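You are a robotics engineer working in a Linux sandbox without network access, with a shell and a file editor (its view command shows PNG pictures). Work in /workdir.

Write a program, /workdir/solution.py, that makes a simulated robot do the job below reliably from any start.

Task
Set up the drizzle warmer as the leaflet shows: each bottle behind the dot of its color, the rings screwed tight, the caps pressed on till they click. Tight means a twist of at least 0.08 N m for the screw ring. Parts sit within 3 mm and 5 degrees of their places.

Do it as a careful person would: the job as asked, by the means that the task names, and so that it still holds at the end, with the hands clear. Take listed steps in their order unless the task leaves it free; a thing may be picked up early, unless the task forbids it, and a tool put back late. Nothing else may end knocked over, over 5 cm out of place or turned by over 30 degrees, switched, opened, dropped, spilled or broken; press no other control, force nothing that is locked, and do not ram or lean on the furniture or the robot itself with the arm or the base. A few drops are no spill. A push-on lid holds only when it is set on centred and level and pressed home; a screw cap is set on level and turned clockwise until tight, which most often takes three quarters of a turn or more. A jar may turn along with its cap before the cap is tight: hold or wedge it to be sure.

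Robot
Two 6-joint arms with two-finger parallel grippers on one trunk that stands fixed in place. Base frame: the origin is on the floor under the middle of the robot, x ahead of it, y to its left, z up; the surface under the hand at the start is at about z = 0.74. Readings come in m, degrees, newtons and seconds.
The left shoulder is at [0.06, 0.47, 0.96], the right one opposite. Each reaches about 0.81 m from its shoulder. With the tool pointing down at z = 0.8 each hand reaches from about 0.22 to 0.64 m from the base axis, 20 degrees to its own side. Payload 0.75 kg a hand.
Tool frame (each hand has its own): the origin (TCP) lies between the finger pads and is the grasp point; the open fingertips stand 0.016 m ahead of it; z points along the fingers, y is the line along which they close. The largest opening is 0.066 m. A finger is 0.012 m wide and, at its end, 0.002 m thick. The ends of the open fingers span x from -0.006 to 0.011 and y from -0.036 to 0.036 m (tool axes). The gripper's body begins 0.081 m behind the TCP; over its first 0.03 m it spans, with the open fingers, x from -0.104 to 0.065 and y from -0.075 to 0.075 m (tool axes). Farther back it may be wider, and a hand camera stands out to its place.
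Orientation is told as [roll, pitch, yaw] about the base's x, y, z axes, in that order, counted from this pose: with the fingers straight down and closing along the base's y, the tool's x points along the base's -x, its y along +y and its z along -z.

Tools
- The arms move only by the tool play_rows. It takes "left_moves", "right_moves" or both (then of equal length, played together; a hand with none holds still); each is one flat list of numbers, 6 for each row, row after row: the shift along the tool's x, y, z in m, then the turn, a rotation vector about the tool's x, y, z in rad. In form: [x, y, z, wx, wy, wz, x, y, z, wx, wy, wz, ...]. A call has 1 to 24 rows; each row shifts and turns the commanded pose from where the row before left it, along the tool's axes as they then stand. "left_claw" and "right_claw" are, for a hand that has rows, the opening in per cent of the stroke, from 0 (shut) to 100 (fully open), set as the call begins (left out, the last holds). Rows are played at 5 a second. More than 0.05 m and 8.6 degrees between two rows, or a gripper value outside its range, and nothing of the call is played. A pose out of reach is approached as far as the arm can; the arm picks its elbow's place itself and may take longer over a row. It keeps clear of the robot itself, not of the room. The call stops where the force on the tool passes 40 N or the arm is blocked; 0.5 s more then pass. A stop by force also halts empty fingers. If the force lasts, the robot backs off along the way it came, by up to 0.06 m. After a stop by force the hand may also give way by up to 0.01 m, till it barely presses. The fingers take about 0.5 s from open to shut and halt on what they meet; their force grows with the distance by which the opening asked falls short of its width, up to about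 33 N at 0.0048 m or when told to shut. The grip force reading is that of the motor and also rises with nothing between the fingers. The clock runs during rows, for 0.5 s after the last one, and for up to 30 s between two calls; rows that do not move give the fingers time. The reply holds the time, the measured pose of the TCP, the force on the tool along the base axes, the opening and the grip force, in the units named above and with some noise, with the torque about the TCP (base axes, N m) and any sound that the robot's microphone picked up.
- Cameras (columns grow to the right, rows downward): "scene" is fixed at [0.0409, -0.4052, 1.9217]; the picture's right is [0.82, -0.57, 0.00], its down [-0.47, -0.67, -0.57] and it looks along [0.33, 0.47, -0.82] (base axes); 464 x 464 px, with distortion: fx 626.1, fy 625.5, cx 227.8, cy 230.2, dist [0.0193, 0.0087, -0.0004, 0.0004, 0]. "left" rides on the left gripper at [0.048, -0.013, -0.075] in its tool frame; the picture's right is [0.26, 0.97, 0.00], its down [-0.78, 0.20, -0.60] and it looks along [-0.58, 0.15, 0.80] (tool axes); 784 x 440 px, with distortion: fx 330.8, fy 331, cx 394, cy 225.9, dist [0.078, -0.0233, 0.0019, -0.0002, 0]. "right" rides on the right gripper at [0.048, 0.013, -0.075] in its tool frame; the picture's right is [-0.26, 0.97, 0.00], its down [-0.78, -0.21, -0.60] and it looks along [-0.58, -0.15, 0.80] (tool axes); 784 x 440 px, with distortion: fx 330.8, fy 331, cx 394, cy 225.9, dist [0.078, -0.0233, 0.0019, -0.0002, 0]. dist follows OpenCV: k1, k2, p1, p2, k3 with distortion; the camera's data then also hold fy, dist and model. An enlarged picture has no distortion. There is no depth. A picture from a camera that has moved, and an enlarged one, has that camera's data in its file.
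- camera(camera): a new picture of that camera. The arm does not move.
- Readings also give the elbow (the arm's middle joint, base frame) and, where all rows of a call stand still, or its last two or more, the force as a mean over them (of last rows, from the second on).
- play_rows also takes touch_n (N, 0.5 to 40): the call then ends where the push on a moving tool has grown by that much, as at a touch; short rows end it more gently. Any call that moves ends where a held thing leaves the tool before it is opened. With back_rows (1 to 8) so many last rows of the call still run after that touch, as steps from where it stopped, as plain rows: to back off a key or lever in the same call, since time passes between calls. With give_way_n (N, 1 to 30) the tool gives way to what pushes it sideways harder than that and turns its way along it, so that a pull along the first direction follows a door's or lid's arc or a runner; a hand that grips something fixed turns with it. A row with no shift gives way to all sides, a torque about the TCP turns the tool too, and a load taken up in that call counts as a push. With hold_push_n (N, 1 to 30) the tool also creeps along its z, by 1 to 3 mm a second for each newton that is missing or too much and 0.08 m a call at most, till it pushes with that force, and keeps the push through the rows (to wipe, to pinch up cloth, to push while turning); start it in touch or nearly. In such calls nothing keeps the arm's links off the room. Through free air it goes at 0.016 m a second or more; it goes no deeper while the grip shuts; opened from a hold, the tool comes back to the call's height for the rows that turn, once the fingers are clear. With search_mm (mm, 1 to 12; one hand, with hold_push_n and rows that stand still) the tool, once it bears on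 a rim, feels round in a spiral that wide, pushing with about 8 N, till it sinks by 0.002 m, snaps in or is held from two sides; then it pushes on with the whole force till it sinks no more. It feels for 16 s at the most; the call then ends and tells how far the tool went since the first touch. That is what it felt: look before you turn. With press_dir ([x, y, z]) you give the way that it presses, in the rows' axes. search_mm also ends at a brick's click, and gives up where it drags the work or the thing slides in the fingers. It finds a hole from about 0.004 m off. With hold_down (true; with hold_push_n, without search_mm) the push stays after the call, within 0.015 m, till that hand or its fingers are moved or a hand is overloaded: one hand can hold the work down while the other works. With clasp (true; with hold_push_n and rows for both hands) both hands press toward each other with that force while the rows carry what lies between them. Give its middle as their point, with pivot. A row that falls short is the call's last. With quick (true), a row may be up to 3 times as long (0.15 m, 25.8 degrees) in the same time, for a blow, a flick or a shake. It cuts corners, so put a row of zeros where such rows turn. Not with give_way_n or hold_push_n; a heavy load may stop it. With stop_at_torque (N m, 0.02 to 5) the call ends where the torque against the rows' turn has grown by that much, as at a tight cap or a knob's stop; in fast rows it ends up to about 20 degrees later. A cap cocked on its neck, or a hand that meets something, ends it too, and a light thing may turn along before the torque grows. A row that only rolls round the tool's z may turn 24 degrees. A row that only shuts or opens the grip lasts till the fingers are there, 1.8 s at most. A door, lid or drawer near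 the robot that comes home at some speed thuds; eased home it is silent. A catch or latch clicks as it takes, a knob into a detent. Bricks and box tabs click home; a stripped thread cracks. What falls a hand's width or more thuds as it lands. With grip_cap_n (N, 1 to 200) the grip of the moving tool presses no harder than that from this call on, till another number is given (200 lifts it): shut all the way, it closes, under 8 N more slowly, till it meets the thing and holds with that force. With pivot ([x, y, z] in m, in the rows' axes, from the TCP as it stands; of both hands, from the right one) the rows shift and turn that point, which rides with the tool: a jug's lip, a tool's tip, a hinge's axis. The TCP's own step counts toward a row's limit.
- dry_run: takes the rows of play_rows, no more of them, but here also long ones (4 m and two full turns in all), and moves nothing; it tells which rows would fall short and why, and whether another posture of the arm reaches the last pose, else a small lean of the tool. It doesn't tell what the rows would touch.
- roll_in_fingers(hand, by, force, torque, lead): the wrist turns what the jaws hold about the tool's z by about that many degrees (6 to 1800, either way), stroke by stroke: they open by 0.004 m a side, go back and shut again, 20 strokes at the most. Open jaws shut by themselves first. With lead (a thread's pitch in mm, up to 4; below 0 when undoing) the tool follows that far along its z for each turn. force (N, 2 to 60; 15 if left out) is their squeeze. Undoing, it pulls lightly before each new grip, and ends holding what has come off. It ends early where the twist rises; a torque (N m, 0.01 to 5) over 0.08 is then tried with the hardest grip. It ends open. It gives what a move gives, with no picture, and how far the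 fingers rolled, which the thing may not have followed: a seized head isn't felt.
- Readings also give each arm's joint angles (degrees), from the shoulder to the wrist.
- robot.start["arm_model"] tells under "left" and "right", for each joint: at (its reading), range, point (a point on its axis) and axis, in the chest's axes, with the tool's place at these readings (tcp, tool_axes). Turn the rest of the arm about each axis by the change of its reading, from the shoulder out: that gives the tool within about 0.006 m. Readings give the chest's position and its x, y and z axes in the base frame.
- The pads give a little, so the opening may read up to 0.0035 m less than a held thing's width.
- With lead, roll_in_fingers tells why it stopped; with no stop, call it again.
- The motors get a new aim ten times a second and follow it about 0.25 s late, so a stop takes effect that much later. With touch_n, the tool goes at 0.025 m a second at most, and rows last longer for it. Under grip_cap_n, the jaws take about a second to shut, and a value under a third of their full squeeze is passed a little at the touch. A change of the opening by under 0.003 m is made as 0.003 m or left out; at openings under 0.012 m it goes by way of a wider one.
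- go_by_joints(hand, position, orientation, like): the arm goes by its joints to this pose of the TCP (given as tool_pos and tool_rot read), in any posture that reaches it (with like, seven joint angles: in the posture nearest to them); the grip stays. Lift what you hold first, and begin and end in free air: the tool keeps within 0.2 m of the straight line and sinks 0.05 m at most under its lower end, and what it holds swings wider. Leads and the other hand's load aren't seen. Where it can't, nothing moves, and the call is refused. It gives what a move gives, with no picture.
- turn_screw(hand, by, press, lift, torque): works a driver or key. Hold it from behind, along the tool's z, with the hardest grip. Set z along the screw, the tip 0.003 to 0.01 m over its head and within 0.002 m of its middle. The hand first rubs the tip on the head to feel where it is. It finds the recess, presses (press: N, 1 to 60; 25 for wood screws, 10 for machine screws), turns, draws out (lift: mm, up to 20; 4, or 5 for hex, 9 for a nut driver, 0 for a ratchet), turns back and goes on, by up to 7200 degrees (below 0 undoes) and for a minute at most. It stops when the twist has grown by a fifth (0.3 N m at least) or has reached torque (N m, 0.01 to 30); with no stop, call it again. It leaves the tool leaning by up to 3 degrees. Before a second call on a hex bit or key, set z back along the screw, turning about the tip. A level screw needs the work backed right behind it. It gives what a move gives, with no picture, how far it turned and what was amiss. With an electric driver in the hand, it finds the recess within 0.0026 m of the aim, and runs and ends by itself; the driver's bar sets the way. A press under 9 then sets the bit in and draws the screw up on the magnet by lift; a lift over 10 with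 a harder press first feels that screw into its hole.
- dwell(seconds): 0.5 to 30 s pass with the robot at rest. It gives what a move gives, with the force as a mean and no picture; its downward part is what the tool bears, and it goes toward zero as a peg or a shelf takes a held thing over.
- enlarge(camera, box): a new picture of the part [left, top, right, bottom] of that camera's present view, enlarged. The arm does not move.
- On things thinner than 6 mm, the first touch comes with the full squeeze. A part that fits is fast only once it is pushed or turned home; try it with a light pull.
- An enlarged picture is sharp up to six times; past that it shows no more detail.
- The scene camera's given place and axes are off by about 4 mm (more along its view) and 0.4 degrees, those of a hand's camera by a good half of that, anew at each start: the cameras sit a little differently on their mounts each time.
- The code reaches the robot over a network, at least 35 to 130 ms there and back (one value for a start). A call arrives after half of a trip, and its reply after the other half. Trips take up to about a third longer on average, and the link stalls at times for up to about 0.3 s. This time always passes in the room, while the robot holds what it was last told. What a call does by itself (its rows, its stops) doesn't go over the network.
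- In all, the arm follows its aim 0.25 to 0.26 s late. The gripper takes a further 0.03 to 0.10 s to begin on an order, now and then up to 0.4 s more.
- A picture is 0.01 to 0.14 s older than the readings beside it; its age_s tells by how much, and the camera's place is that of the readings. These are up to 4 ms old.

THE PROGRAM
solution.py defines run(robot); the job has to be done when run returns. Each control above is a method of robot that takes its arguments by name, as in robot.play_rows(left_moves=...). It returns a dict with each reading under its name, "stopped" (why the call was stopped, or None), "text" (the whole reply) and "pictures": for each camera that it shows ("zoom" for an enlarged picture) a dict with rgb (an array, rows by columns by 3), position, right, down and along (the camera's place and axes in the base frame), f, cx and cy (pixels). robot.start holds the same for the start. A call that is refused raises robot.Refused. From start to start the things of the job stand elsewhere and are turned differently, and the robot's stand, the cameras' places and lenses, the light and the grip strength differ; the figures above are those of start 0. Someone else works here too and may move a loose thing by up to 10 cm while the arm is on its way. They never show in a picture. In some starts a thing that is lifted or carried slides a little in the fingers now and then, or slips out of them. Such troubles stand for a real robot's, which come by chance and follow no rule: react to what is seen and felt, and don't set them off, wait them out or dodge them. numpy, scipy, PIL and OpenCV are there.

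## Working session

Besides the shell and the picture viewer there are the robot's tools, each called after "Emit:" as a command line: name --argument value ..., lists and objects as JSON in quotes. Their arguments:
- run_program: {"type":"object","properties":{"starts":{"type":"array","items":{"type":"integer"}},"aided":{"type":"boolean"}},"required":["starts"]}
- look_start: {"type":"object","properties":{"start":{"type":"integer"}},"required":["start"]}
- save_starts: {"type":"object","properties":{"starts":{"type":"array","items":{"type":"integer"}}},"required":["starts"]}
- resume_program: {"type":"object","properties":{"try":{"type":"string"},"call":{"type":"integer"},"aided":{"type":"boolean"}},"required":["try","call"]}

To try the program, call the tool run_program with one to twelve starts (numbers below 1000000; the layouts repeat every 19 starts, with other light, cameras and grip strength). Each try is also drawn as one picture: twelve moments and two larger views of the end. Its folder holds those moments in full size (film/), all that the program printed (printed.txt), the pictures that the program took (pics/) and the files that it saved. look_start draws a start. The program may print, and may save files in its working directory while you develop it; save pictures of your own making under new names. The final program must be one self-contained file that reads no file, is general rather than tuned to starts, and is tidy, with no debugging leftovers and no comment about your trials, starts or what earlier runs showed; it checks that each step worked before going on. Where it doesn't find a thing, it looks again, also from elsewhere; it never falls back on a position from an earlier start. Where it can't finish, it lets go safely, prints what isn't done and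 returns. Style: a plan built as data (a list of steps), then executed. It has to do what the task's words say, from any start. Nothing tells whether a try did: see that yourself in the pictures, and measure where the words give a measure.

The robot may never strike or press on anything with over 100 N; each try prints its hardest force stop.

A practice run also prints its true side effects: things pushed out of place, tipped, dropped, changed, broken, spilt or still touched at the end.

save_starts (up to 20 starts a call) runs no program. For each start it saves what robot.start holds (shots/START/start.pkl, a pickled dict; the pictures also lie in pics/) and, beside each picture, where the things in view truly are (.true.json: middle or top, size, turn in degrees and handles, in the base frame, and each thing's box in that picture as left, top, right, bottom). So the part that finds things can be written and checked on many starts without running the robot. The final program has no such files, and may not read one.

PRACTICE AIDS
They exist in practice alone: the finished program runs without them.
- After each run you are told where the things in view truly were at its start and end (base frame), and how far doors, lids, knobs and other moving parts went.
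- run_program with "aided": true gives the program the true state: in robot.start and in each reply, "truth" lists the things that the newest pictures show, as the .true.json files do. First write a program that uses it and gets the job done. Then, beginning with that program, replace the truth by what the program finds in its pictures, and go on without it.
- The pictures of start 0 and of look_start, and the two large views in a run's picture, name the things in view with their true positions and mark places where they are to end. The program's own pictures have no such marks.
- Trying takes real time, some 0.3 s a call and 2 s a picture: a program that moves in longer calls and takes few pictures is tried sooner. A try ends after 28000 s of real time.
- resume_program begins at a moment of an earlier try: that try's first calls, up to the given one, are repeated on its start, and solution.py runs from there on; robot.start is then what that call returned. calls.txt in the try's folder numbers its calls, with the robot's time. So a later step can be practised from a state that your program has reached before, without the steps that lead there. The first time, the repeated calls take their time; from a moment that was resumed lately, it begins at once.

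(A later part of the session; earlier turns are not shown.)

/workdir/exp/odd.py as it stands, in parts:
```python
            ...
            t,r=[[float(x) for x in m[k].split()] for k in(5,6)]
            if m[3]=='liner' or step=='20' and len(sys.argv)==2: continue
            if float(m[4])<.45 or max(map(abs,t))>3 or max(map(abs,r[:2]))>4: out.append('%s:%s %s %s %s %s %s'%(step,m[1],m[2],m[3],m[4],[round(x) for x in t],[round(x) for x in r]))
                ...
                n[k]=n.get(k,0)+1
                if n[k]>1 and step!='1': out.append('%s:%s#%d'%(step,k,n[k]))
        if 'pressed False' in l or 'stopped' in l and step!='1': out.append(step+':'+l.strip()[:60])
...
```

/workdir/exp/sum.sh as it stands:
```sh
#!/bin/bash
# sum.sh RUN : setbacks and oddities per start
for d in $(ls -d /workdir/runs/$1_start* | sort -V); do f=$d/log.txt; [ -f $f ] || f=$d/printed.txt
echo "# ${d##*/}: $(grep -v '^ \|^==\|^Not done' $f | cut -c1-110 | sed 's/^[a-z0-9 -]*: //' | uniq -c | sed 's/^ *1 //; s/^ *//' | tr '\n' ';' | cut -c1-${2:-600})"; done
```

Emit:
run_program --starts '[0,2,5,7,8,11,12,13,14,15,17,18]' --aided true

```text
start 0: the program ran to its end; ended at 1512 s after 1273 calls; force stops 0; side effects: none; picture: runs/048_start0/film.png
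truly, at the start (base frame, m): drizzle warmer middle [0.533, 0.28, 0.765], turned -90.0 degrees; warmer liner middle [0.406, 0.298, 0.763], turned 91.0 degrees; warmer cover middle [0.308, 0.291, 0.746], turned -91.0 degrees; pink candy bottle middle [0.397, 0.503, 0.795], turned -53.0 degrees; piping nozzle middle [0.581, -0.103, 0.756], turned -163.0 degrees; white candy bottle middle [0.336, 0.449, 0.795], turned 175.0 degrees; piping nozzle middle [0.366, -0.089, 0.756], turned -1.0 degrees; chocolate bottle middle [0.438, 0.562, 0.795], turned -93.0 degrees; piping nozzle middle [0.634, 0.34, 0.756], turned 118.0 degrees; blue candy bottle middle [0.306, 0.578, 0.795], turned -100.0 degrees; piping nozzle middle [0.311, 0.139, 0.756], turned 145.0 degrees; candy thermometer middle [0.43, 0.65, 0.749], turned 52.0 degrees; screw ring middle [0.393, 0.077, 0.747], turned -114.0 degrees; tip cap middle [0.414, -0.004, 0.749], turned -55.0 degrees; screw ring middle [0.389, 0.142, 0.747], turned -68.0 degrees; tip cap middle [0.295, -0.022, 0.749], turned -92.0 degrees
truly, at the end (base frame, m): drizzle warmer middle [0.532, 0.281, 0.765], turned -90.0 degrees; warmer liner middle [0.546, 0.28, 0.779], turned 89.0 degrees; warmer cover middle [0.546, 0.28, 0.8], turned -91.0 degrees; pink candy bottle middle [0.547, 0.364, 0.815], turned -90.0 degrees; piping nozzle middle [0.545, 0.196, 0.878], turned -152.0 degrees; white candy bottle middle [0.547, 0.308, 0.815], turned -180.0 degrees; piping nozzle middle [0.546, 0.307, 0.878], turned 43.0 degrees; chocolate bottle middle [0.546, 0.252, 0.815], turned -90.0 degrees; piping nozzle middle [0.545, 0.252, 0.878], turned 63.0 degrees; blue candy bottle middle [0.545, 0.197, 0.815], turned 179.0 degrees; piping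 nozzle middle [0.547, 0.364, 0.878], turned 167.0 degrees; candy thermometer middle [0.546, 0.145, 0.796], turned 119.0 degrees; screw ring middle [0.546, 0.252, 0.86], turned -108.0 degrees; tip cap middle [0.546, 0.307, 0.896], turned -18.0 degrees; screw ring middle [0.547, 0.364, 0.86], turned -61.0 degrees; tip cap middle [0.547, 0.364, 0.896], turned -40.0 degrees
The warmer is set up.

start 2: the program ran to its end; ended at 549 s after 485 calls; force stops 0; side effects: none; picture: runs/048_start2/film.png
truly, at the start (base frame, m): drizzle warmer middle [0.611, 0.173, 0.765], turned -103.0 degrees; warmer liner middle [0.474, 0.207, 0.763], turned -93.0 degrees; warmer cover middle [0.361, 0.216, 0.746], turned -84.0 degrees; pink candy bottle middle [0.512, 0.404, 0.795], turned -82.0 degrees; piping nozzle middle [0.544, -0.175, 0.756], turned 97.0 degrees; white candy bottle middle [0.416, 0.409, 0.795], turned -77.0 degrees; piping nozzle middle [0.329, -0.038, 0.756], turned 142.0 degrees; chocolate bottle middle [0.457, 0.471, 0.795], turned -85.0 degrees; piping nozzle middle [0.443, 0.052, 0.756], turned -176.0 degrees; blue candy bottle middle [0.338, 0.392, 0.795], turned -88.0 degrees; piping nozzle middle [0.652, -0.077, 0.756], turned -81.0 degrees; candy thermometer middle [0.43, 0.535, 0.749], turned -72.0 degrees; screw ring middle [0.357, 0.022, 0.747], turned -79.0 degrees; tip cap middle [0.486, -0.209, 0.749], turned -74.0 degrees; screw ring middle [0.414, -0.035, 0.747], turned -79.0 degrees; tip cap middle [0.448, -0.17, 0.749], turned -90.0 degrees
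truly, at the end (base frame, m): drizzle warmer middle [0.618, 0.171, 0.765], turned -103.0 degrees; warmer liner middle [0.632, 0.166, 0.796], turned -103.0 degrees; warmer cover middle [0.361, 0.216, 0.746], turned -84.0 degrees; pink candy bottle middle [0.512, 0.404, 0.795], turned -82.0 degrees; piping nozzle middle [0.544, -0.175, 0.756], turned 97.0 degrees; white candy bottle middle [0.416, 0.409, 0.795], turned -77.0 degrees; piping nozzle middle [0.329, -0.038, 0.756], turned 142.0 degrees; chocolate bottle middle [0.457, 0.471, 0.795], turned -85.0 degrees; piping nozzle middle [0.443, 0.052, 0.756], turned -176.0 degrees; blue candy bottle middle [0.338, 0.392, 0.795], turned -88.0 degrees; piping nozzle middle [0.652, -0.077, 0.756], turned -81.0 degrees; candy thermometer middle [0.43, 0.535, 0.749], turned -72.0 degrees; screw ring middle [0.357, 0.022, 0.747], turned -79.0 degrees; screw ring middle [0.414, -0.035, 0.747], turned -79.0 degrees; tip cap middle [0.448, -0.17, 0.749], turned -90.0 degrees; screw ring middle [0.47, -0.028, 0.747], turned -113.0 degrees
Not done: liner into the well; warmer within reach; cover onto the liner; parts behind the bottles to the front; bottle behind dot 1; bottle behind do

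start 5: the program ran to its end; ended at 1555 s after 1285 calls; force stops 0; side effects: none; picture: runs/048_start5/film.png
truly, at the start (base frame, m): drizzle warmer middle [0.487, 0.26, 0.765], turned -92.0 degrees; warmer liner middle [0.367, 0.147, 0.763], turned -95.0 degrees; warmer cover middle [0.266, 0.261, 0.746], turned 82.0 degrees; pink candy bottle middle [0.378, 0.404, 0.795], turned -94.0 degrees; piping nozzle middle [0.239, -0.107, 0.756], turned 166.0 degrees; white candy bottle middle [0.28, 0.46, 0.795], turned -88.0 degrees; piping nozzle middle [0.291, 0.018, 0.756], turned 103.0 degrees; chocolate bottle middle [0.432, 0.557, 0.795], turned 120.0 degrees; piping nozzle middle [0.522, 0.054, 0.756], turned -11.0 degrees; blue candy bottle middle [0.407, 0.469, 0.795], turned -74.0 degrees; piping nozzle middle [0.383, -0.148, 0.756], turned -151.0 degrees; candy thermometer middle [0.275, 0.6, 0.749], turned 44.0 degrees; screw ring middle [0.259, 0.078, 0.747], turned -65.0 degrees; tip cap middle [0.243, -0.066, 0.749], turned -86.0 degrees; screw ring middle [0.3, -0.047, 0.747], turned -62.0 degrees; tip cap middle [0.437, -0.167, 0.749], turned -112.0 degrees
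truly, at the end (base frame, m): drizzle warmer middle [0.486, 0.261, 0.765], turned -92.0 degrees; warmer liner middle [0.499, 0.259, 0.779], turned -93.0 degrees; warmer cover middle [0.5, 0.26, 0.8], turned 87.0 degrees; pink candy bottle middle [0.504, 0.343, 0.815], turned -92.0 degrees; piping nozzle middle [0.495, 0.175, 0.878], turned 37.0 degrees; white candy bottle middle [0.501, 0.288, 0.815], turned -92.0 degrees; piping nozzle middle [0.505, 0.344, 0.878], turned 150.0 degrees; chocolate bottle middle [0.498, 0.232, 0.815], turned 88.0 degrees; piping nozzle middle [0.501, 0.287, 0.878], turned 24.0 degrees; blue candy bottle middle [0.495, 0.175, 0.815], turned -92.0 degrees; piping nozzle middle [0.498, 0.232, 0.878], turned -135.0 degrees; candy thermometer middle [0.494, 0.124, 0.796], turned 147.0 degrees; screw ring middle [0.504, 0.343, 0.86], turned -79.0 degrees; tip cap middle [0.505, 0.344, 0.896], turned 77.0 degrees; screw ring middle [0.501, 0.288, 0.86], turned -55.0 degrees; tip cap middle [0.501, 0.287, 0.896], turned -77.0 degrees
The warmer is set up.

start 7: the program ran to its end; ended at 1831 s after 1476 calls; force stops 0; side effects: none; picture: runs/048_start7/film.png
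truly, at the start (base frame, m): drizzle warmer middle [0.54, 0.228, 0.765], turned -93.0 degrees; warmer liner middle [0.42, 0.244, 0.763], turned -88.0 degrees; warmer cover middle [0.345, 0.2, 0.746], turned -91.0 degrees; pink candy bottle middle [0.431, 0.395, 0.795], turned -81.0 degrees; piping nozzle middle [0.377, -0.007, 0.756], turned -100.0 degrees; white candy bottle middle [0.336, 0.379, 0.795], turned -60.0 degrees; piping nozzle middle [0.371, 0.044, 0.756], turned 75.0 degrees; chocolate bottle middle [0.414, 0.488, 0.795], turned 103.0 degrees; piping nozzle middle [0.634, -0.168, 0.756], turned 123.0 degrees; blue candy bottle middle [0.327, 0.443, 0.795], turned -73.0 degrees; piping nozzle middle [0.524, -0.03, 0.756], turned 15.0 degrees; screw ring middle [0.332, -0.093, 0.747], turned -75.0 degrees; tip cap middle [0.35, -0.186, 0.747], turned -54.0 degrees; tip cap middle [0.515, -0.089, 0.747], turned -96.0 degrees; screw ring middle [0.443, -0.101, 0.747], turned -67.0 degrees; tip cap middle [0.587, -0.097, 0.749], turned -81.0 degrees
truly, at the end (base frame, m): drizzle warmer middle [0.538, 0.229, 0.765], turned -93.0 degrees; warmer liner middle [0.553, 0.228, 0.779], turned -93.0 degrees; warmer cover middle [0.553, 0.228, 0.8], turned -93.0 degrees; pink candy bottle middle [0.558, 0.311, 0.815], turned -92.0 degrees; piping nozzle middle [0.553, 0.256, 0.878], turned -67.0 degrees; white candy bottle middle [0.554, 0.256, 0.815], turned -93.0 degrees; piping nozzle middle [0.558, 0.312, 0.878], turned 121.0 degrees; chocolate bottle middle [0.552, 0.2, 0.815], turned 87.0 degrees; piping nozzle middle [0.549, 0.144, 0.878], turned 176.0 degrees; blue candy bottle middle [0.549, 0.144, 0.815], turned -92.0 degrees; piping nozzle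 middle [0.552, 0.199, 0.878], turned 26.0 degrees; candy thermometer middle [0.545, 0.093, 0.796], turned 116.0 degrees; screw ring middle [0.554, 0.256, 0.86], turned -81.0 degrees; tip cap middle [0.553, 0.256, 0.896], turned -40.0 degrees; screw ring middle [0.558, 0.311, 0.86], turned -105.0 degrees; tip cap middle [0.549, 0.144, 0.896], turned -33.0 degrees
The warmer is set up.

start 8: the program ran to its end; ended at 1543 s after 1254 calls; force stops 0; side effects: none; picture: runs/048_start8/film.png
truly, at the start (base frame, m): drizzle warmer middle [0.508, 0.318, 0.765], turned -95.0 degrees; warmer liner middle [0.375, 0.33, 0.763], turned -85.0 degrees; warmer cover middle [0.264, 0.279, 0.746], turned -89.0 degrees; pink candy bottle middle [0.377, 0.487, 0.795], turned -80.0 degrees; piping nozzle middle [0.557, -0.104, 0.756], turned 69.0 degrees; white candy bottle middle [0.266, 0.456, 0.795], turned -109.0 degrees; piping nozzle middle [0.224, -0.003, 0.756], turned 29.0 degrees; chocolate bottle middle [0.487, 0.594, 0.795], turned -85.0 degrees; piping nozzle middle [0.479, 0.099, 0.756], turned -25.0 degrees; blue candy bottle middle [0.383, 0.63, 0.795], turned -111.0 degrees; piping nozzle middle [0.291, -0.1, 0.756], turned 84.0 degrees; candy thermometer middle [0.276, 0.62, 0.749], turned 122.0 degrees; screw ring middle [0.387, 0.075, 0.747], turned -87.0 degrees; tip cap middle [0.312, -0.032, 0.749], turned -53.0 degrees; screw ring middle [0.29, 0.028, 0.747], turned -95.0 degrees; tip cap middle [0.247, 0.065, 0.749], turned -120.0 degrees
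truly, at the end (base frame, m): drizzle warmer middle [0.507, 0.318, 0.765], turned -95.0 degrees; warmer liner middle [0.521, 0.317, 0.779], turned -96.0 degrees; warmer cover middle [0.521, 0.317, 0.8], turned -96.0 degrees; pink candy bottle middle [0.529, 0.4, 0.815], turned -96.0 degrees; piping nozzle middle [0.512, 0.234, 0.878], turned 115.0 degrees; white candy bottle middle [0.524, 0.344, 0.815], turned -95.0 degrees; piping nozzle middle [0.524, 0.345, 0.878], turned -173.0 degrees; chocolate bottle middle [0.518, 0.289, 0.815], turned -96.0 degrees; piping nozzle middle [0.53, 0.4, 0.878], turned 6.0 degrees; blue candy bottle middle [0.512, 0.234, 0.815], turned 175.0 degrees; piping nozzle middle [0.517, 0.289, 0.878], turned 144.0 degrees; candy thermometer middle [0.508, 0.183, 0.796], turned 106.0 degrees; screw ring middle [0.524, 0.344, 0.86], turned -77.0 degrees; tip cap middle [0.53, 0.4, 0.896], turned 1.0 degrees; screw ring middle [0.529, 0.4, 0.86], turned -76.0 degrees; tip cap middle [0.524, 0.345, 0.896], turned -125.0 degrees
The warmer is set up.

start 11: the program ran to its end; ended at 1831 s after 1531 calls; force stops 0; side effects: none; picture: runs/048_start11/film.png
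truly, at the start (base frame, m): drizzle warmer middle [0.563, 0.254, 0.765], turned -83.0 degrees; warmer liner middle [0.432, 0.181, 0.763], turned -87.0 degrees; warmer cover middle [0.33, 0.239, 0.746], turned -90.0 degrees; pink candy bottle middle [0.399, 0.369, 0.795], turned -109.0 degrees; piping nozzle middle [0.3, 0.071, 0.756], turned -21.0 degrees; white candy bottle middle [0.313, 0.413, 0.795], turned -116.0 degrees; chocolate bottle middle [0.411, 0.529, 0.795], turned -117.0 degrees; piping nozzle middle [0.433, -0.147, 0.756], turned -127.0 degrees; blue candy bottle middle [0.457, 0.624, 0.795], turned -37.0 degrees; piping nozzle middle [0.616, -0.014, 0.756], turned 125.0 degrees; candy thermometer middle [0.333, 0.618, 0.749], turned -59.0 degrees; screw ring middle [0.426, 0.029, 0.747], turned -83.0 degrees; tip cap middle [0.464, -0.032, 0.749], turned -93.0 degrees; screw ring middle [0.293, 0.016, 0.747], turned -61.0 degrees; tip cap middle [0.339, 0.028, 0.749], turned -89.0 degrees; screw ring middle [0.4, -0.055, 0.747], turned -83.0 degrees
truly, at the end (base frame, m): drizzle warmer middle [0.562, 0.255, 0.765], turned -83.0 degrees; warmer liner middle [0.576, 0.257, 0.779], turned -83.0 degrees; warmer cover middle [0.576, 0.257, 0.8], turned -83.0 degrees; pink candy bottle middle [0.566, 0.341, 0.815], turned -83.0 degrees; piping nozzle middle [0.566, 0.34, 0.878], turned -2.0 degrees; white candy bottle middle [0.573, 0.285, 0.815], turned -83.0 degrees; piping nozzle middle [0.579, 0.23, 0.878], turned 159.0 degrees; chocolate bottle middle [0.58, 0.23, 0.815], turned -173.0 degrees; piping nozzle middle [0.573, 0.284, 0.878], turned -72.0 degrees; blue candy bottle middle [0.585, 0.173, 0.815], turned -171.0 degrees; piping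 nozzle middle [0.585, 0.173, 0.878], turned -138.0 degrees; candy thermometer middle [0.594, 0.122, 0.796], turned 134.0 degrees; screw ring middle [0.58, 0.23, 0.86], turned -97.0 degrees; tip cap middle [0.573, 0.284, 0.896], turned -46.0 degrees; screw ring middle [0.573, 0.285, 0.86], turned -80.0 degrees; tip cap middle [0.566, 0.34, 0.896], turned -38.0 degrees
The warmer is set up.

start 12: the program ran to its end; ended at 630 s after 565 calls; force stops 0; side effects: none; picture: runs/048_start12/film.png
truly, at the start (base frame, m): drizzle warmer middle [0.506, 0.176, 0.765], turned -85.0 degrees; warmer liner middle [0.384, 0.228, 0.763], turned -88.0 degrees; warmer cover middle [0.274, 0.233, 0.746], turned -101.0 degrees; pink candy bottle middle [0.405, 0.393, 0.795], turned -97.0 degrees; piping nozzle middle [0.273, -0.017, 0.756], turned 143.0 degrees; white candy bottle middle [0.331, 0.41, 0.795], turned -64.0 degrees; piping nozzle middle [0.331, -0.187, 0.756], turned 177.0 degrees; chocolate bottle middle [0.45, 0.503, 0.795], turned -112.0 degrees; piping nozzle middle [0.386, -0.177, 0.756], turned -88.0 degrees; blue candy bottle middle [0.389, 0.484, 0.795], turned 82.0 degrees; piping nozzle middle [0.512, -0.032, 0.756], turned 88.0 degrees; candy thermometer middle [0.564, 0.515, 0.749], turned 83.0 degrees; screw ring middle [0.269, -0.106, 0.747], turned -97.0 degrees; tip cap middle [0.315, -0.125, 0.749], turned -59.0 degrees; screw ring middle [0.395, 0.017, 0.747], turned -61.0 degrees; tip cap middle [0.357, -0.092, 0.747], turned 63.0 degrees
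truly, at the end (base frame, m): drizzle warmer middle [0.505, 0.177, 0.765], turned -85.0 degrees; warmer liner middle [0.519, 0.178, 0.779], turned -85.0 degrees; warmer cover middle [0.52, 0.177, 0.8], turned -85.0 degrees; pink candy bottle middle [0.512, 0.261, 0.815], turned -85.0 degrees; piping nozzle middle [0.512, 0.262, 0.878], turned 147.0 degrees; white candy bottle middle [0.517, 0.206, 0.815], turned -85.0 degrees; piping nozzle middle [0.356, 0.059, 0.756], turned -135.0 degrees; chocolate bottle middle [0.522, 0.15, 0.815], turned -174.0 degrees; piping nozzle middle [0.522, 0.15, 0.878], turned -159.0 degrees; blue candy bottle middle [0.528, 0.093, 0.815], turned 6.0 degrees; piping nozzle middle [0.528, 0.093, 0.878], turned 147.0 degrees; candy thermometer middle [0.564, 0.515, 0.749], turned 83.0 degrees; screw ring middle [0.269, -0.106, 0.747], turned -97.0 degrees; tip cap middle [0.315, -0.125, 0.749], turned -59.0 degrees; screw ring middle [0.395, 0.017, 0.747], turned -61.0 degrees; tip cap middle [0.357, -0.092, 0.747], turned 63.0 degrees
Not done: nozzle onto bottle 2; ring screwed tight on bottle 1; ring screwed tight on bottle 2; ring screwed tight on bottle 3; ring screwed tight on

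start 13: the program ran to its end; ended at 2019 s after 1602 calls; force stops 0; side effects: none; picture: runs/048_start13/film.png
truly, at the start (base frame, m): drizzle warmer middle [0.569, 0.2, 0.765], turned -92.0 degrees; warmer liner middle [0.465, 0.18, 0.763], turned -90.0 degrees; warmer cover middle [0.384, 0.17, 0.746], turned -92.0 degrees; pink candy bottle middle [0.462, 0.403, 0.795], turned 103.0 degrees; piping nozzle middle [0.391, -0.042, 0.756], turned 44.0 degrees; white candy bottle middle [0.415, 0.343, 0.795], turned -92.0 degrees; piping nozzle middle [0.469, -0.205, 0.756], turned 65.0 degrees; chocolate bottle middle [0.578, 0.501, 0.795], turned -114.0 degrees; piping nozzle middle [0.372, -0.213, 0.756], turned -7.0 degrees; blue candy bottle middle [0.349, 0.392, 0.795], turned -53.0 degrees; piping nozzle middle [0.686, 0.148, 0.756], turned -72.0 degrees; candy thermometer middle [0.676, 0.449, 0.749], turned 91.0 degrees; screw ring middle [0.508, 0.011, 0.747], turned -79.0 degrees; tip cap middle [0.468, -0.112, 0.749], turned -125.0 degrees; screw ring middle [0.411, -0.1, 0.747], turned -85.0 degrees; tip cap middle [0.449, -0.145, 0.749], turned -97.0 degrees
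truly, at the end (base frame, m): drizzle warmer middle [0.568, 0.201, 0.765], turned -92.0 degrees; warmer liner middle [0.582, 0.2, 0.779], turned -92.0 degrees; warmer cover middle [0.582, 0.2, 0.8], turned 88.0 degrees; pink candy bottle middle [0.585, 0.284, 0.815], turned 87.0 degrees; piping nozzle middle [0.584, 0.228, 0.878], turned 89.0 degrees; white candy bottle middle [0.583, 0.228, 0.815], turned -92.0 degrees; piping nozzle middle [0.581, 0.172, 0.878], turned 119.0 degrees; chocolate bottle middle [0.581, 0.172, 0.815], turned 180.0 degrees; piping nozzle middle [0.578, 0.115, 0.878], turned -2.0 degrees; blue candy bottle middle [0.579, 0.115, 0.815], turned -92.0 degrees; piping nozzle middle [0.586, 0.284, 0.878], turned -37.0 degrees; candy thermometer middle [0.577, 0.065, 0.796], turned 117.0 degrees; screw ring middle [0.581, 0.172, 0.86], turned 174.0 degrees; tip cap middle [0.584, 0.228, 0.896], turned -75.0 degrees; screw ring middle [0.585, 0.284, 0.86], turned -68.0 degrees; tip cap middle [0.586, 0.284, 0.896], turned -39.0 degrees
The warmer is set up.

start 14: the program ran to its end; ended at 1756 s after 1458 calls; force stops 0; side effects: none; picture: runs/048_start14/film.png
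truly, at the start (base frame, m): drizzle warmer middle [0.471, 0.181, 0.765], turned -92.0 degrees; warmer liner middle [0.365, 0.083, 0.763], turned -88.0 degrees; warmer cover middle [0.276, 0.182, 0.746], turned -82.0 degrees; pink candy bottle middle [0.378, 0.404, 0.795], turned -99.0 degrees; piping nozzle middle [0.59, -0.204, 0.756], turned 6.0 degrees; white candy bottle middle [0.281, 0.348, 0.795], turned -88.0 degrees; piping nozzle middle [0.301, -0.001, 0.756], turned -71.0 degrees; chocolate bottle middle [0.5, 0.515, 0.795], turned -103.0 degrees; piping nozzle middle [0.573, 0.106, 0.756], turned 102.0 degrees; blue candy bottle middle [0.295, 0.493, 0.795], turned -87.0 degrees; piping nozzle middle [0.599, 0.244, 0.756], turned 168.0 degrees; screw ring middle [0.271, -0.066, 0.747], turned -71.0 degrees; tip cap middle [0.265, -0.147, 0.749], turned -128.0 degrees; screw ring middle [0.352, -0.11, 0.747], turned -121.0 degrees; tip cap middle [0.298, -0.112, 0.747], turned 1.0 degrees; screw ring middle [0.546, -0.128, 0.747], turned -107.0 degrees
truly, at the end (base frame, m): drizzle warmer middle [0.471, 0.181, 0.765], turned -92.0 degrees; warmer liner middle [0.485, 0.18, 0.779], turned -92.0 degrees; warmer cover middle [0.485, 0.18, 0.8], turned -92.0 degrees; pink candy bottle middle [0.489, 0.263, 0.815], turned -90.0 degrees; piping nozzle middle [0.482, 0.095, 0.878], turned 56.0 degrees; white candy bottle middle [0.486, 0.207, 0.815], turned -92.0 degrees; piping nozzle middle [0.486, 0.207, 0.878], turned -33.0 degrees; chocolate bottle middle [0.483, 0.152, 0.815], turned 178.0 degrees; piping nozzle middle [0.489, 0.263, 0.878], turned -104.0 degrees; blue candy bottle middle [0.482, 0.095, 0.815], turned -92.0 degrees; piping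 nozzle middle [0.484, 0.152, 0.878], turned 88.0 degrees; candy thermometer middle [0.481, 0.045, 0.796], turned 95.0 degrees; screw ring middle [0.486, 0.207, 0.86], turned -79.0 degrees; tip cap middle [0.489, 0.263, 0.896], turned -48.0 degrees; screw ring middle [0.482, 0.095, 0.86], turned -122.0 degrees; tip cap middle [0.481, 0.095, 0.896], turned -46.0 degrees
The warmer is set up.

start 15: the program ran to its end; ended at 707 s after 607 calls; force stops 0; side effects: none; picture: runs/048_start15/film.png
truly, at the start (base frame, m): drizzle warmer middle [0.62, 0.199, 0.765], turned -80.0 degrees; warmer liner middle [0.477, 0.127, 0.763], turned -80.0 degrees; warmer cover middle [0.386, 0.117, 0.746], turned -90.0 degrees; pink candy bottle middle [0.494, 0.369, 0.795], turned -79.0 degrees; piping nozzle middle [0.572, -0.194, 0.756], turned 138.0 degrees; white candy bottle middle [0.342, 0.339, 0.795], turned -23.0 degrees; piping nozzle middle [0.586, -0.04, 0.756], turned -52.0 degrees; chocolate bottle middle [0.494, 0.519, 0.795], turned -119.0 degrees; piping nozzle middle [0.394, -0.032, 0.756], turned 96.0 degrees; blue candy bottle middle [0.36, 0.478, 0.795], turned -52.0 degrees; piping nozzle middle [0.363, -0.21, 0.756], turned 8.0 degrees; candy thermometer middle [0.688, 0.469, 0.749], turned 65.0 degrees; screw ring middle [0.371, -0.1, 0.747], turned -68.0 degrees; tip cap middle [0.456, -0.112, 0.749], turned -89.0 degrees; screw ring middle [0.455, -0.059, 0.747], turned -97.0 degrees; tip cap middle [0.498, -0.208, 0.749], turned -101.0 degrees
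truly, at the end (base frame, m): drizzle warmer middle [0.615, 0.199, 0.765], turned -83.0 degrees; warmer liner middle [0.629, 0.2, 0.779], turned -83.0 degrees; warmer cover middle [0.63, 0.199, 0.8], turned -83.0 degrees; pink candy bottle middle [0.618, 0.283, 0.815], turned -83.0 degrees; white candy bottle middle [0.625, 0.228, 0.815], turned 8.0 degrees; chocolate bottle middle [0.634, 0.171, 0.815], turned -171.0 degrees; blue candy bottle middle [0.36, 0.469, 0.795], turned -56.0 degrees; piping nozzle middle [0.363, -0.21, 0.756], turned 8.0 degrees; candy thermometer middle [0.688, 0.469, 0.749], turned 65.0 degrees; screw ring middle [0.371, -0.1, 0.747], turned -68.0 degrees; tip cap middle [0.456, -0.112, 0.749], turned -89.0 degrees; screw ring middle [0.455, -0.059, 0.747], turned -97.0 degrees; screw ring middle [0.532, -0.086, 0.747], turned -65.0 degrees; medium fountain tier middle [0.395, -0.435, 0.753], turned -90.0 degrees; large fountain tier middle [0.41, -0.3, 0.753], turned -90.0 degrees; yellow snack cup middle [0.385, -0.695, 0.759], turned -90.0 degrees
Not done: bottle behind dot 4; nozzle onto bottle 1; nozzle onto bottle 2; nozzle onto bottle 3; nozzle onto bottle 4; ring screwed tight on bottle 1;

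start 17: the program ran to its end; ended at 582 s after 505 calls; force stops 0; side effects: none; picture: runs/048_start17/film.png
truly, at the start (base frame, m): drizzle warmer middle [0.483, 0.211, 0.765], turned -90.0 degrees; warmer liner middle [0.358, 0.18, 0.763], turned -90.0 degrees; warmer cover middle [0.26, 0.203, 0.746], turned 94.0 degrees; pink candy bottle middle [0.384, 0.387, 0.795], turned 141.0 degrees; piping nozzle middle [0.268, 0.041, 0.756], turned -5.0 degrees; white candy bottle middle [0.272, 0.394, 0.795], turned -75.0 degrees; piping nozzle middle [0.344, -0.034, 0.756], turned 88.0 degrees; chocolate bottle middle [0.427, 0.49, 0.795], turned -88.0 degrees; piping nozzle middle [0.45, -0.006, 0.756], turned -141.0 degrees; blue candy bottle middle [0.257, 0.482, 0.795], turned -93.0 degrees; piping nozzle middle [0.296, -0.031, 0.756], turned 3.0 degrees; candy thermometer middle [0.473, 0.562, 0.749], turned -60.0 degrees; screw ring middle [0.258, -0.086, 0.747], turned -123.0 degrees; tip cap middle [0.244, -0.155, 0.747], turned -177.0 degrees; screw ring middle [0.352, -0.104, 0.747], turned -80.0 degrees; tip cap middle [0.317, -0.158, 0.747], turned 175.0 degrees
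truly, at the end (base frame, m): drizzle warmer middle [0.482, 0.211, 0.765], turned -90.0 degrees; warmer liner middle [0.497, 0.21, 0.779], turned -90.0 degrees; warmer cover middle [0.497, 0.21, 0.8], turned 90.0 degrees; pink candy bottle middle [0.386, 0.387, 0.795], turned 140.0 degrees; piping nozzle middle [0.268, 0.041, 0.756], turned -5.0 degrees; white candy bottle middle [0.497, 0.238, 0.815], turned -92.0 degrees; piping nozzle middle [0.344, -0.034, 0.756], turned 88.0 degrees; chocolate bottle middle [0.496, 0.182, 0.815], turned -90.0 degrees; piping nozzle middle [0.45, -0.006, 0.756], turned -141.0 degrees; blue candy bottle middle [0.497, 0.125, 0.815], turned -89.0 degrees; piping nozzle middle [0.296, -0.031, 0.756], turned 3.0 degrees; candy thermometer middle [0.473, 0.562, 0.749], turned -60.0 degrees; screw ring middle [0.258, -0.086, 0.747], turned -123.0 degrees; tip cap middle [0.244, -0.155, 0.747], turned -177.0 degrees; screw ring middle [0.376, -0.161, 0.747], turned -80.0 degrees; tip cap middle [0.317, -0.158, 0.747], turned 175.0 degrees
Not done: bottle behind dot 1; nozzle onto bottle 1; nozzle onto bottle 2; nozzle onto bottle 3; nozzle onto bottle 4; ring screwed tight on bottle 1;

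start 18: the program ran to its end; ended at 1696 s after 1404 calls; force stops 0; side effects: none; picture: runs/048_start18/film.png
truly, at the start (base frame, m): drizzle warmer middle [0.525, 0.219, 0.765], turned -94.0 degrees; warmer liner middle [0.404, 0.234, 0.763], turned -92.0 degrees; warmer cover middle [0.308, 0.229, 0.746], turned -88.0 degrees; pink candy bottle middle [0.447, 0.409, 0.795], turned 87.0 degrees; piping nozzle middle [0.372, 0.023, 0.756], turned -8.0 degrees; white candy bottle middle [0.377, 0.419, 0.795], turned -94.0 degrees; piping nozzle middle [0.589, -0.051, 0.756], turned -97.0 degrees; chocolate bottle middle [0.438, 0.485, 0.795], turned -98.0 degrees; piping nozzle middle [0.341, -0.153, 0.756], turned -136.0 degrees; blue candy bottle middle [0.39, 0.567, 0.795], turned -112.0 degrees; piping nozzle middle [0.43, 0.017, 0.756], turned -31.0 degrees; candy thermometer middle [0.299, 0.434, 0.749], turned -168.0 degrees; screw ring middle [0.318, 0.001, 0.747], turned -91.0 degrees; tip cap middle [0.324, -0.067, 0.749], turned -118.0 degrees; screw ring middle [0.416, -0.041, 0.747], turned -82.0 degrees; tip cap middle [0.514, -0.132, 0.749], turned -88.0 degrees
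truly, at the end (base frame, m): drizzle warmer middle [0.524, 0.219, 0.765], turned -94.0 degrees; warmer liner middle [0.538, 0.218, 0.779], turned -94.0 degrees; warmer cover middle [0.539, 0.218, 0.8], turned -94.0 degrees; pink candy bottle middle [0.545, 0.301, 0.815], turned 86.0 degrees; piping nozzle middle [0.545, 0.301, 0.878], turned 24.0 degrees; white candy bottle middle [0.541, 0.246, 0.815], turned -95.0 degrees; piping nozzle middle [0.533, 0.134, 0.878], turned -79.0 degrees; chocolate bottle middle [0.537, 0.189, 0.815], turned -92.0 degrees; piping nozzle middle [0.537, 0.189, 0.878], turned -89.0 degrees; blue candy bottle middle [0.533, 0.134, 0.815], turned 176.0 degrees; piping nozzle middle [0.541, 0.245, 0.878], turned -6.0 degrees; candy thermometer middle [0.529, 0.084, 0.796], turned 33.0 degrees; screw ring middle [0.545, 0.301, 0.86], turned -67.0 degrees; tip cap middle [0.545, 0.301, 0.896], turned -77.0 degrees; screw ring middle [0.537, 0.189, 0.86], turned -50.0 degrees; tip cap middle [0.537, 0.189, 0.896], turned -47.0 degrees
The warmer is set up.
```

```bash
cd /workdir && sed -i "s/if m\[3\]=='liner' or step=='20' and len(sys.argv)==2: continue/if step=='0': continue/; s/step!='1'/step!='0'/g" exp/odd.py && exp/sum.sh 048 900 && cp -r src tmp/src_run048
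```

```text
# 048_start0: the ring is not where it was;The warmer is set up.;calls 1273 clock 1512.5 real 2119;
# 048_start2: the liner slipped out of the fingers;5 a liner is nowhere to be seen;calls 485 clock 549.3 real 898;
# 048_start5: The warmer is set up.;calls 1285 clock 1555.2 real 2191;
# 048_start7: The warmer is set up.;calls 1476 clock 1830.5 real 2619;
# 048_start8: The warmer is set up.;calls 1254 clock 1542.9 real 2394;
# 048_start11: the cover is not where it was;The warmer is set up.;calls 1531 clock 1831.4 real 2666;
# 048_start12: the fingers did not close on the nozzle;5 no way is open to bring a nozzle to its place;calls 565 clock 629.5 real 840;
# 048_start13: The warmer is set up.;calls 1602 clock 2018.6 real 2832;
# 048_start14: the fingers did not close on the ring;The warmer is set up.;calls 1458 clock 1756.4 real 2392;
# 048_start15: 6 the cover is not where it was;calls 607 clock 707.1 real 1097;
# 048_start17: 6 the cover is not where it was;calls 505 clock 581.7 real 813;
# 048_start18: the ring is not where it was;The warmer is set up.;calls 1404 clock 1695.6 real 2471;
```

```bash
cd /workdir && cat src/60_world.py
```

```text
# ---------------------------------------------------------------------------------------------
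# The work place: what is where, and moving about in it
# ---------------------------------------------------------------------------------------------

# Tool poses (x, y, z; yaw, tilt, lean in degrees) that show the whole table and exercise all joints.
SURVEY = {
    "left": [(0.26, 0.12, 1.08, -90, -20, 20), (0.30, 0.26, 1.00, -30, -20, 0), (0.26, 0.26, 1.04, 0, -10, -10),
             (0.30, 0.44, 1.00, -10, -10, -20), (0.44, 0.34, 1.04, 10, -20, 0), (0.48, 0.08, 1.08, 70, -10, -20),
             (0.48, 0.32, 1.04, 90, -20, -20), (0.50, 0.46, 1.04, 100, -10, 10), (0.32, 0.54, 1.00, 10, -10, 10),
             (0.56, 0.57, 1.08, -90, -20, 0), (0.60, 0.38, 1.05, -120, -20, 0), (0.56, 0.20, 1.08, -150, -20, 20),
             (0.48, 0.18, 1.08, -150, -20, 0), (0.26, 0.57, 1.00, -90, -10, 0)],
    "right": [(0.54, -0.30, 1.06, 110, 10, 0), (0.48, -0.24, 1.04, 140, -10, 10), (0.48, -0.12, 1.04, 160, -20, 0),
              (0.38, -0.22, 1.08, 100, -10, -10), (0.26, -0.20, 1.00, 80, 0, 0), (0.36, -0.08, 1.00, 40, 0, -15),
              (0.26, 0.02, 1.00, 0, -10, 10), (0.44, -0.06, 1.08, -50, -20, 20)]}
PARKING = np.array([0.22, 0, 0.1])
CLUTTER_HEIGHT = 48
WALL_GAP = 0.03
SEEN = 0.62


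def colour_at(views, point, radius):
    """Median log colour of a level disc, relative to the table's tint."""
    disc = point + lattice(*[(-0.6, -0.2, 0.2, 0.6)] * 2, [0]) * radius / MM
    colours = [np.median(view.colours_at(disc), axis=0) - view.arm.table_tint for view in best_views(views, point, 4)]
    return np.median(colours, axis=0) if colours else np.zeros(3)


class World:
    def __init__(self, robot):
        self.arms = [Arm(robot, side) for side in SURVEY]
        self.things, self.wall = [], np.inf
        self.clutter, self.table = np.zeros(AREA.shape, np.uint16), np.ones(AREA.shape, bool)

    def all(self, name):
        return [thing for thing in self.things if thing.kind.name == name]

    def under(self, thing):
        """The parts of the bottle on which a thing sits, if it does."""
        return [other for other in self.things if other.placed and not other.kind.shape.long
                and norm((other.middle - thing.middle)[:2]) < 15 * MM]

    def terrain(self, without=(), arm=None, more=()):
        """What is in the way; for an arm, that includes the other one unless it is parked."""
        heights = self.clutter.copy()
        for other in self.arms:
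            if arm not in (None, other) and not other.parked:
                points, pads = arm_points(other, other.here[None], other.opening)
                for point, pad, row, column in zip(points[0], pads + 0.025, *AREA.cells(points[0])):
                    cv2.circle(heights, (int(column), int(row)), int(pad / AREA.cell), 1000, -1)
        held = [other.load.thing for other in self.arms if other.load]
        return Terrain(heights, [thing for thing in (*self.things, *more) if thing not in (*without, *held)], self.wall)

    # -- moving about

    def way(self, arm, goal):
        """Tool poses that lead up, across and down to a goal, no higher than need be."""
        terrain, start = self.terrain(arm=arm), arm.here
        for detour, height in itertools.product((0, 0.12, 0.2), np.arange(min(start[2, 3], goal[2, 3]), 1.15, 0.02)):
            up, over = (shifted(pose, Z * max(height - pose[2, 3], 0)) for pose in (start, goal))
            aside = [shifted(pose, -Y * max(pose[1, 3] + detour - self.wall, 0)) for pose in (up, over)]
            stops = [arm.within_reach(pose) for pose in (up, *aside, over)]
            postures = np.array([arm.readings_for(pose) for pose in stops])
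            sweep = np.vstack([np.linspace(a, b, int(abs(b - a).max() / (4 * DEG)) + (4 if norm(b - a) else 1))
                               for a, b in zip(postures, postures[1:])])
            if terrain.passable(arm, np.array([arm.tool_pose(q, arm.errors) for q in sweep])):
                return stops
        raise Setback(f"the {arm.side} arm finds no free way")

    def travel(self, arm, goal):
        for other in self.arms:
            if other is not arm and not other.load:
                self.park(other)
        self.carry_on(arm, goal)

    def stand_off(self, arm, pose, back, rise):
        """Holds the part short of a pose and well clear of everything, so that the camera sees both."""
        tool, terrain = arm.load.tool_for(pose), self.terrain()
        goals = [arm.within_reach(shifted(tool, back * unit(tool[:3, 0] * [1, 1, 0]) + rise + Z * more))
                 for more in np.arange(0, 0.2, 0.015)]
        self.travel(arm, next((goal for goal in goals if terrain.passable(arm, goal[None])), goals[-1]))

    def carry_on(self, arm, goal):
        goal = arm.within_reach(goal)
        up, *across = self.way(arm, goal)
        arm.parked = False
        if up[2, 3] > arm.here[2, 3] + 4 * MM:
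            arm.move(up)
        for last, stop in zip([up] + across, across):
            if norm(difference(stop, last)) > 1e-6 and not arm.go(arm.readings_for(stop)):
                raise Setback(f"the {arm.side} arm was stopped on its way: {arm.reply['stopped']}")
        if goal[2, 3] < across[-1][2, 3] - 4 * MM:
            arm.move(goal)

    def park(self, arm):
        if not arm.parked:
            if arm.here[2, 3] < 1.0:
                arm.move(arm.within_reach(shifted(arm.here, Z * (1.0 - arm.here[2, 3]))))
            parking = hand_pose(arm.shoulder + PARKING, 0)
            if arm.here[1, 3] > self.wall - 0.15:
                arm.go(arm.readings_for(arm.within_reach(shifted(arm.here, Y * (self.wall - 0.15 - arm.here[1, 3])))))
            arm.go(arm.readings_for(parking))
            arm.parked = True

    # -- taking stock

    def photograph(self):
        views = []
        for arm in self.arms[::-1]:
            self.park(arm)
        for arm in self.arms:
            arm.grip(STROKE)
            arm.parked = False
            for x, y, z, yaw, tilt, lean in SURVEY[arm.side]:
                arm.jump(arm.joints(frame((x, y, z), turn(Z * yaw * DEG) @ turn(X * lean * DEG) @ turn(-Y * tilt * DEG) @ DOWN)))
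                views.append(arm.look())
            self.park(arm)
        return views

    def take_stock(self, views):
        """Calibrates the arms on the views and finds the kit in them."""
        for arm in self.arms:
            arm.finger_sights = []
            arm.sight_fingers([view for view in views if view.arm is arm][:8])
        for gate, slack in ((8 * DEG, 20), (0.5 * DEG, 2)):
            points, sightings = feature_tracks(views, gate)
            adjust_bundle(self.arms, views, points, sightings, slack=slack)
        for arm in self.arms:
            arm.table_tint = table_tint([view for view in views if view.arm is arm])
        self.things = []
        self.find_kinds(Search(views, AREA), ("warmer", "cover", "liner", "stand", "bottle", "ring"))
        marked = [thing for thing in self.things if len(thing.kind.marks) and thing.support > thing.kind.sure]
        marks, mark_sightings = landmark_tracks(marked, views)
        everything, heights = np.vstack([points, marks]), [TABLE + m[2] for thing in marked for m in thing.kind.marks]
        misses = adjust_bundle(self.arms, views, everything,
                               np.vstack([sightings, mark_sightings + [0, len(points), 0, 0, 0]]), heights, slack=3)
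        for thing in self.things:
            thing.pose[2, 3] = TABLE
            thing.pose = Fit(thing.kind.shape, thing.pose, best_views(views, thing.middle, 6), on_table(thing, 3)).pose
        self.find_kinds(self.search_table(views), ("cap", "thermometer", "nozzle"))
        firm = np.bincount(sightings[:, 1].astype(int), misses[:len(sightings)] > 1.5) == 0
        self.map_clutter(views, everything[:len(points)][firm])

    def find_kinds(self, search, names):
        for kind in (KINDS[name] for name in names):
            self.things += search.find(kind, self.things, kind.count, kind.rests[:2 if kind.name == "cap" else 1])

    def search_table(self, views):
        """A search of the whole table that leaves out bulky things which are no part of the kit."""
        search = Search(views, AREA)
        taken = np.any([AREA.under(thing, 12 * MM) for thing in self.things], axis=0)
        search.rule_out(AREA.grown(AREA.grown((search.bare < 0.3) & ~taken, -28 * MM), 36 * MM))
        return search

    def map_clutter(self, views, points):
        """Finds the table's edges and whatever else stands on it; tall things are taken as slopes."""
        bare, seen = bare_map(views, AREA, self.things)
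        clear = AREA.grown(AREA.grown((bare > 0.8) & (seen > 0.1), -15 * MM), 15 * MM)
        rows, columns = (np.nonzero(clear.mean(axis) > 0.12)[0] for axis in (1, 0))
        self.table = np.zeros(AREA.shape, bool)
        self.table[:rows.max(), columns.min():] = True
        self.wall = AREA.floor[rows.max(), 0, 1] + WALL_GAP
        foreign = (bare < 0.3) & (seen > 0.1) & AREA.grown(self.table, -8 * MM)
        blobs, count = ndimage.label(AREA.grown(AREA.grown(foreign, -12 * MM), 14 * MM))
        self.clutter = (ndimage.binary_fill_holes(blobs) * CLUTTER_HEIGHT).astype(np.uint16)
        high = points[points[:, 2] > TABLE + 0.025]
        for label in range(1, count + 1):
            own = high[blobs[AREA.cells(high)] == label]
            if len(own) > 15 and np.percentile(own[:, 2], 80) > TABLE + CLUTTER_HEIGHT * MM:
                weights = np.ones(len(own))
                for _ in range(8):
                    plane = np.linalg.lstsq(np.c_[own[:, :2], np.ones(len(own))] * weights[:, None], own[:, 2] * weights)[0]
                    weights = 1 / np.hypot(own[:, :2] @ plane[:2] + plane[2] - own[:, 2], 5 * MM)
                cells = AREA.grown(blobs == label, 6 * MM)
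                self.clutter[cells] = np.clip((AREA.floor[cells][:, :2] @ plane[:2] + plane[2] - TABLE) / MM + 12, 12, 290)

    def match_colours(self, views):
        """Gives every bottle the slot behind the dot that is most like the dot on its top."""
        bottles, warmer = self.all("bottle"), self.all("warmer")[0]
        dots = np.array([colour_at(views, apply(warmer.pose, np.array([x, DOT_Y, 50]) * MM), DOT_RADIUS * MM) for x in SLOT_X])
        tops = np.array([colour_at(views, apply(bottle.pose, Z * BOTTLE.height), 4 * MM) for bottle in bottles])
        gaps = np.linalg.norm((tops - tops.mean(0))[:, None] - (dots - dots.mean(0)), axis=2)
        for bottle, slot in zip(bottles, min(itertools.permutations(range(4)), key=lambda p: gaps[range(4), p].sum())):
            bottle.slot = slot

    # -- looking closer

    def examine(self, point, radius, count=3, arms=None):
        """Views of the surroundings of a point, from directions as different as can be reached."""
        best = None
        for arm in arms or [arm for arm in self.arms if not arm.load]:
            terrain = self.terrain(arm=arm if arms else None)
            turns = np.array([hand_pose(np.zeros(3), yaw * DEG, tilt * DEG)
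                              for yaw in range(0, 360, 15) for tilt in (-18, -3, 12, 27)] * 3)
            spans = np.repeat([0.14 + radius, 0.2 + radius, 0.28 + radius], len(turns) // 3)
            cameras = turns @ arm.mount
            rays = cameras[:, :3, 2]
            poses = turns.copy()
            poses[:, :3, 3] = point - rays * spans[:, None] - cameras[:, :3, 3]
            costs = strain(arm, poses) + 12 * spans + 4 * np.maximum(0.7 + rays[:, 2], 0)
            fine = np.isfinite(costs)
            if fine.any():
                sight = point - rays[fine, None] * np.linspace(0.045, 0.2, 20)[:, None]
                costs[fine] += np.where(terrain.room(arm, poses[fine], STROKE) > 13 * MM, 0, np.inf)
                costs[fine] += 4 * (terrain.gaps(sight).min(1) < 5 * MM)
            chosen, total = [], 0.0
            for _ in range(count):
                apart = np.arccos(np.clip((rays @ rays[chosen].T).max(1, initial=0), -1, 1))
                worth = 6 * np.minimum(apart, 1) - costs
                chosen.append(worth.argmax())
                total += worth.max()
            if np.isfinite(total) and (best is None or total > best[0]):
                best = (total, arm, sorted(poses[chosen], key=lambda pose: arm.joints(pose)[5]))
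        if best is None:
            raise Setback("no camera can be brought near enough")
        _, arm, poses = best
        views = []
        for pose in poses:
            self.travel(arm, pose)
            if arm.opening < STROKE - 3 * MM:
                arm.grip(STROKE)
            views.append(arm.look(point, radius))
        return views

    def inspect(self, thing, point):
        """Looks for a thing close round a point; notes its pose and returns True if it is there."""
        shape = thing.kind.shape
        radius = max(shape.radius, shape.height / 2) + 18 * MM
        views = self.examine(np.r_[point[:2], TABLE + shape.height / 3], radius, 4)
        grid = Grid(point - radius, point + radius, AREA.cell if radius > 0.05 else 0.7 * MM)
        found = Search(views, grid).find(thing.kind, self.others(thing), 1)
        if not found or found[0].support < SEEN * thing.kind.sure + 0.05:
            return False
        self.relocate(thing, found[0].pose)
        thing.support = 1.0
        return True

    def others(self, thing):
        return [other for other in self.things if other is not thing and not other.lost
                and not (other.placed and thing.kind.name == "warmer")]

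    def relocate(self, thing, pose):
        """Notes a thing's new pose; what is set up in the warmer goes along with it."""
        if thing.kind.name == "warmer":
            for other in self.things:
                if other.placed:
                    other.pose = pose @ inverse(thing.pose) @ other.pose
        thing.pose, thing.lost = pose, False

    def find_again(self, thing):
        """Looks for a thing where it was, then round about, then all over the table."""
        last, kind = thing.middle, thing.kind
        thing.lost = True
        if self.inspect(thing, last):
            return
        reach = 0.12 + max(kind.shape.radius, kind.shape.height / 2)
        for wide in (False, True):
            if wide:
                search = self.search_table(self.photograph())
            else:
                views = self.examine(np.r_[last[:2], TABLE], 0.13, 5)
                search = Search(views, Grid(last - reach, last + reach, AREA.cell))
            for guess in search.find(kind, self.others(thing), 3):
                if guess.support > SEEN * kind.sure and self.inspect(thing, guess.middle):
                    return
        raise Setback(f"a {kind.name} is nowhere to be seen")

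    def free_spots(self, thing, count=16):
        """Places with room to set a thing down, those that both arms reach well first."""
        need = max(thing.kind.shape.radius, thing.kind.shape.height / 2 * (thing.kind.name == "thermometer")) + 18 * MM
        spots = AREA.floor[AREA.grown(self.table, -need)][::7]
        room = ~AREA.grown(self.terrain([thing]).layers[..., 0] > 0, need)
        spots = spots[room[AREA.cells(spots)]]
        middle = np.c_[np.full(len(spots), 0.34), np.clip(spots[:, 1], -0.02, 0.06)]
        chosen = []
        spots = spots[np.argsort(np.linalg.norm((spots[:, :2] - middle) * [1, 0.6], axis=1))]
        while len(spots) and len(chosen) < count:
            chosen.append(spots[0])
            spots = spots[np.linalg.norm(spots - spots[0], axis=1) > 0.06]
        return chosen

    def stations(self, thing):
        """Choices for every place and way in which a thing may be set down in between."""
        kind, terrain = thing.kind, self.terrain([thing])
        standing = [rest for rest in kind.rests if rest[2, 2] > 0.9]
        lying = [rest for rest in kind.rests if abs(rest[2, 2]) < 0.9 and thing.pose[2, 2] < 0.9]
        yaws = np.arange(0, 2 * np.pi, 30 * DEG)
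        upright_yaws = yaws[:6] if kind.shape.long else yaws[:1]
        rests = [flat(0, 0, 0, yaw) @ rest for some, turns in ((standing, upright_yaws), (lying, yaws))
                 for rest in some for yaw in turns]
        return [Choices(self.arms, kind, shifted(rest, spot), terrain, 0.04)
                for spot in self.free_spots(thing) for rest in rests]

    def best_move(self, things, seat, rise, bearers=()):
        """The cheapest first move that brings one of some like things toward a seat."""
        kind = things[0].kind
        finish = Choices(self.arms, kind, seat, self.terrain([*things, *bearers]), rise)
        starts = [Choices(self.arms, kind, thing.pose, self.terrain([thing, *self.under(thing)]), 0.05) for thing in things]
        moves = [route(self.arms, thing, start, finish) for thing, start in zip(things, starts)]
        least = 3 * finish.cost.min() + HOP_COST
        if min(move.cost for move in moves) > least:
            easiest = int(np.argmin([start.cost.min() + 3 * lean_of(thing.pose) for thing, start in zip(things, starts)]))
            moves.append(route(self.arms, things[easiest], starts[easiest], finish, self.stations(things[easiest])))
        return min(moves, key=lambda move: move.cost)

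    def clearing_move(self, thing, later):
        """The move that brings a thing to the front, if the things `later` would get in the way of it."""
        now = Choices(self.arms, thing.kind, thing.pose, self.terrain([thing]), 0.05)
        then = Choices(self.arms, thing.kind, thing.pose, self.terrain([thing, *self.all("bottle")], more=later), 0.05)
        if then.cost.min() > now.cost.min() + HOP_COST / 2:
            stations = self.stations(thing)
            return route(self.arms, thing, now, min(stations, key=lambda s: s.cost[0].min()), stations, False)
```

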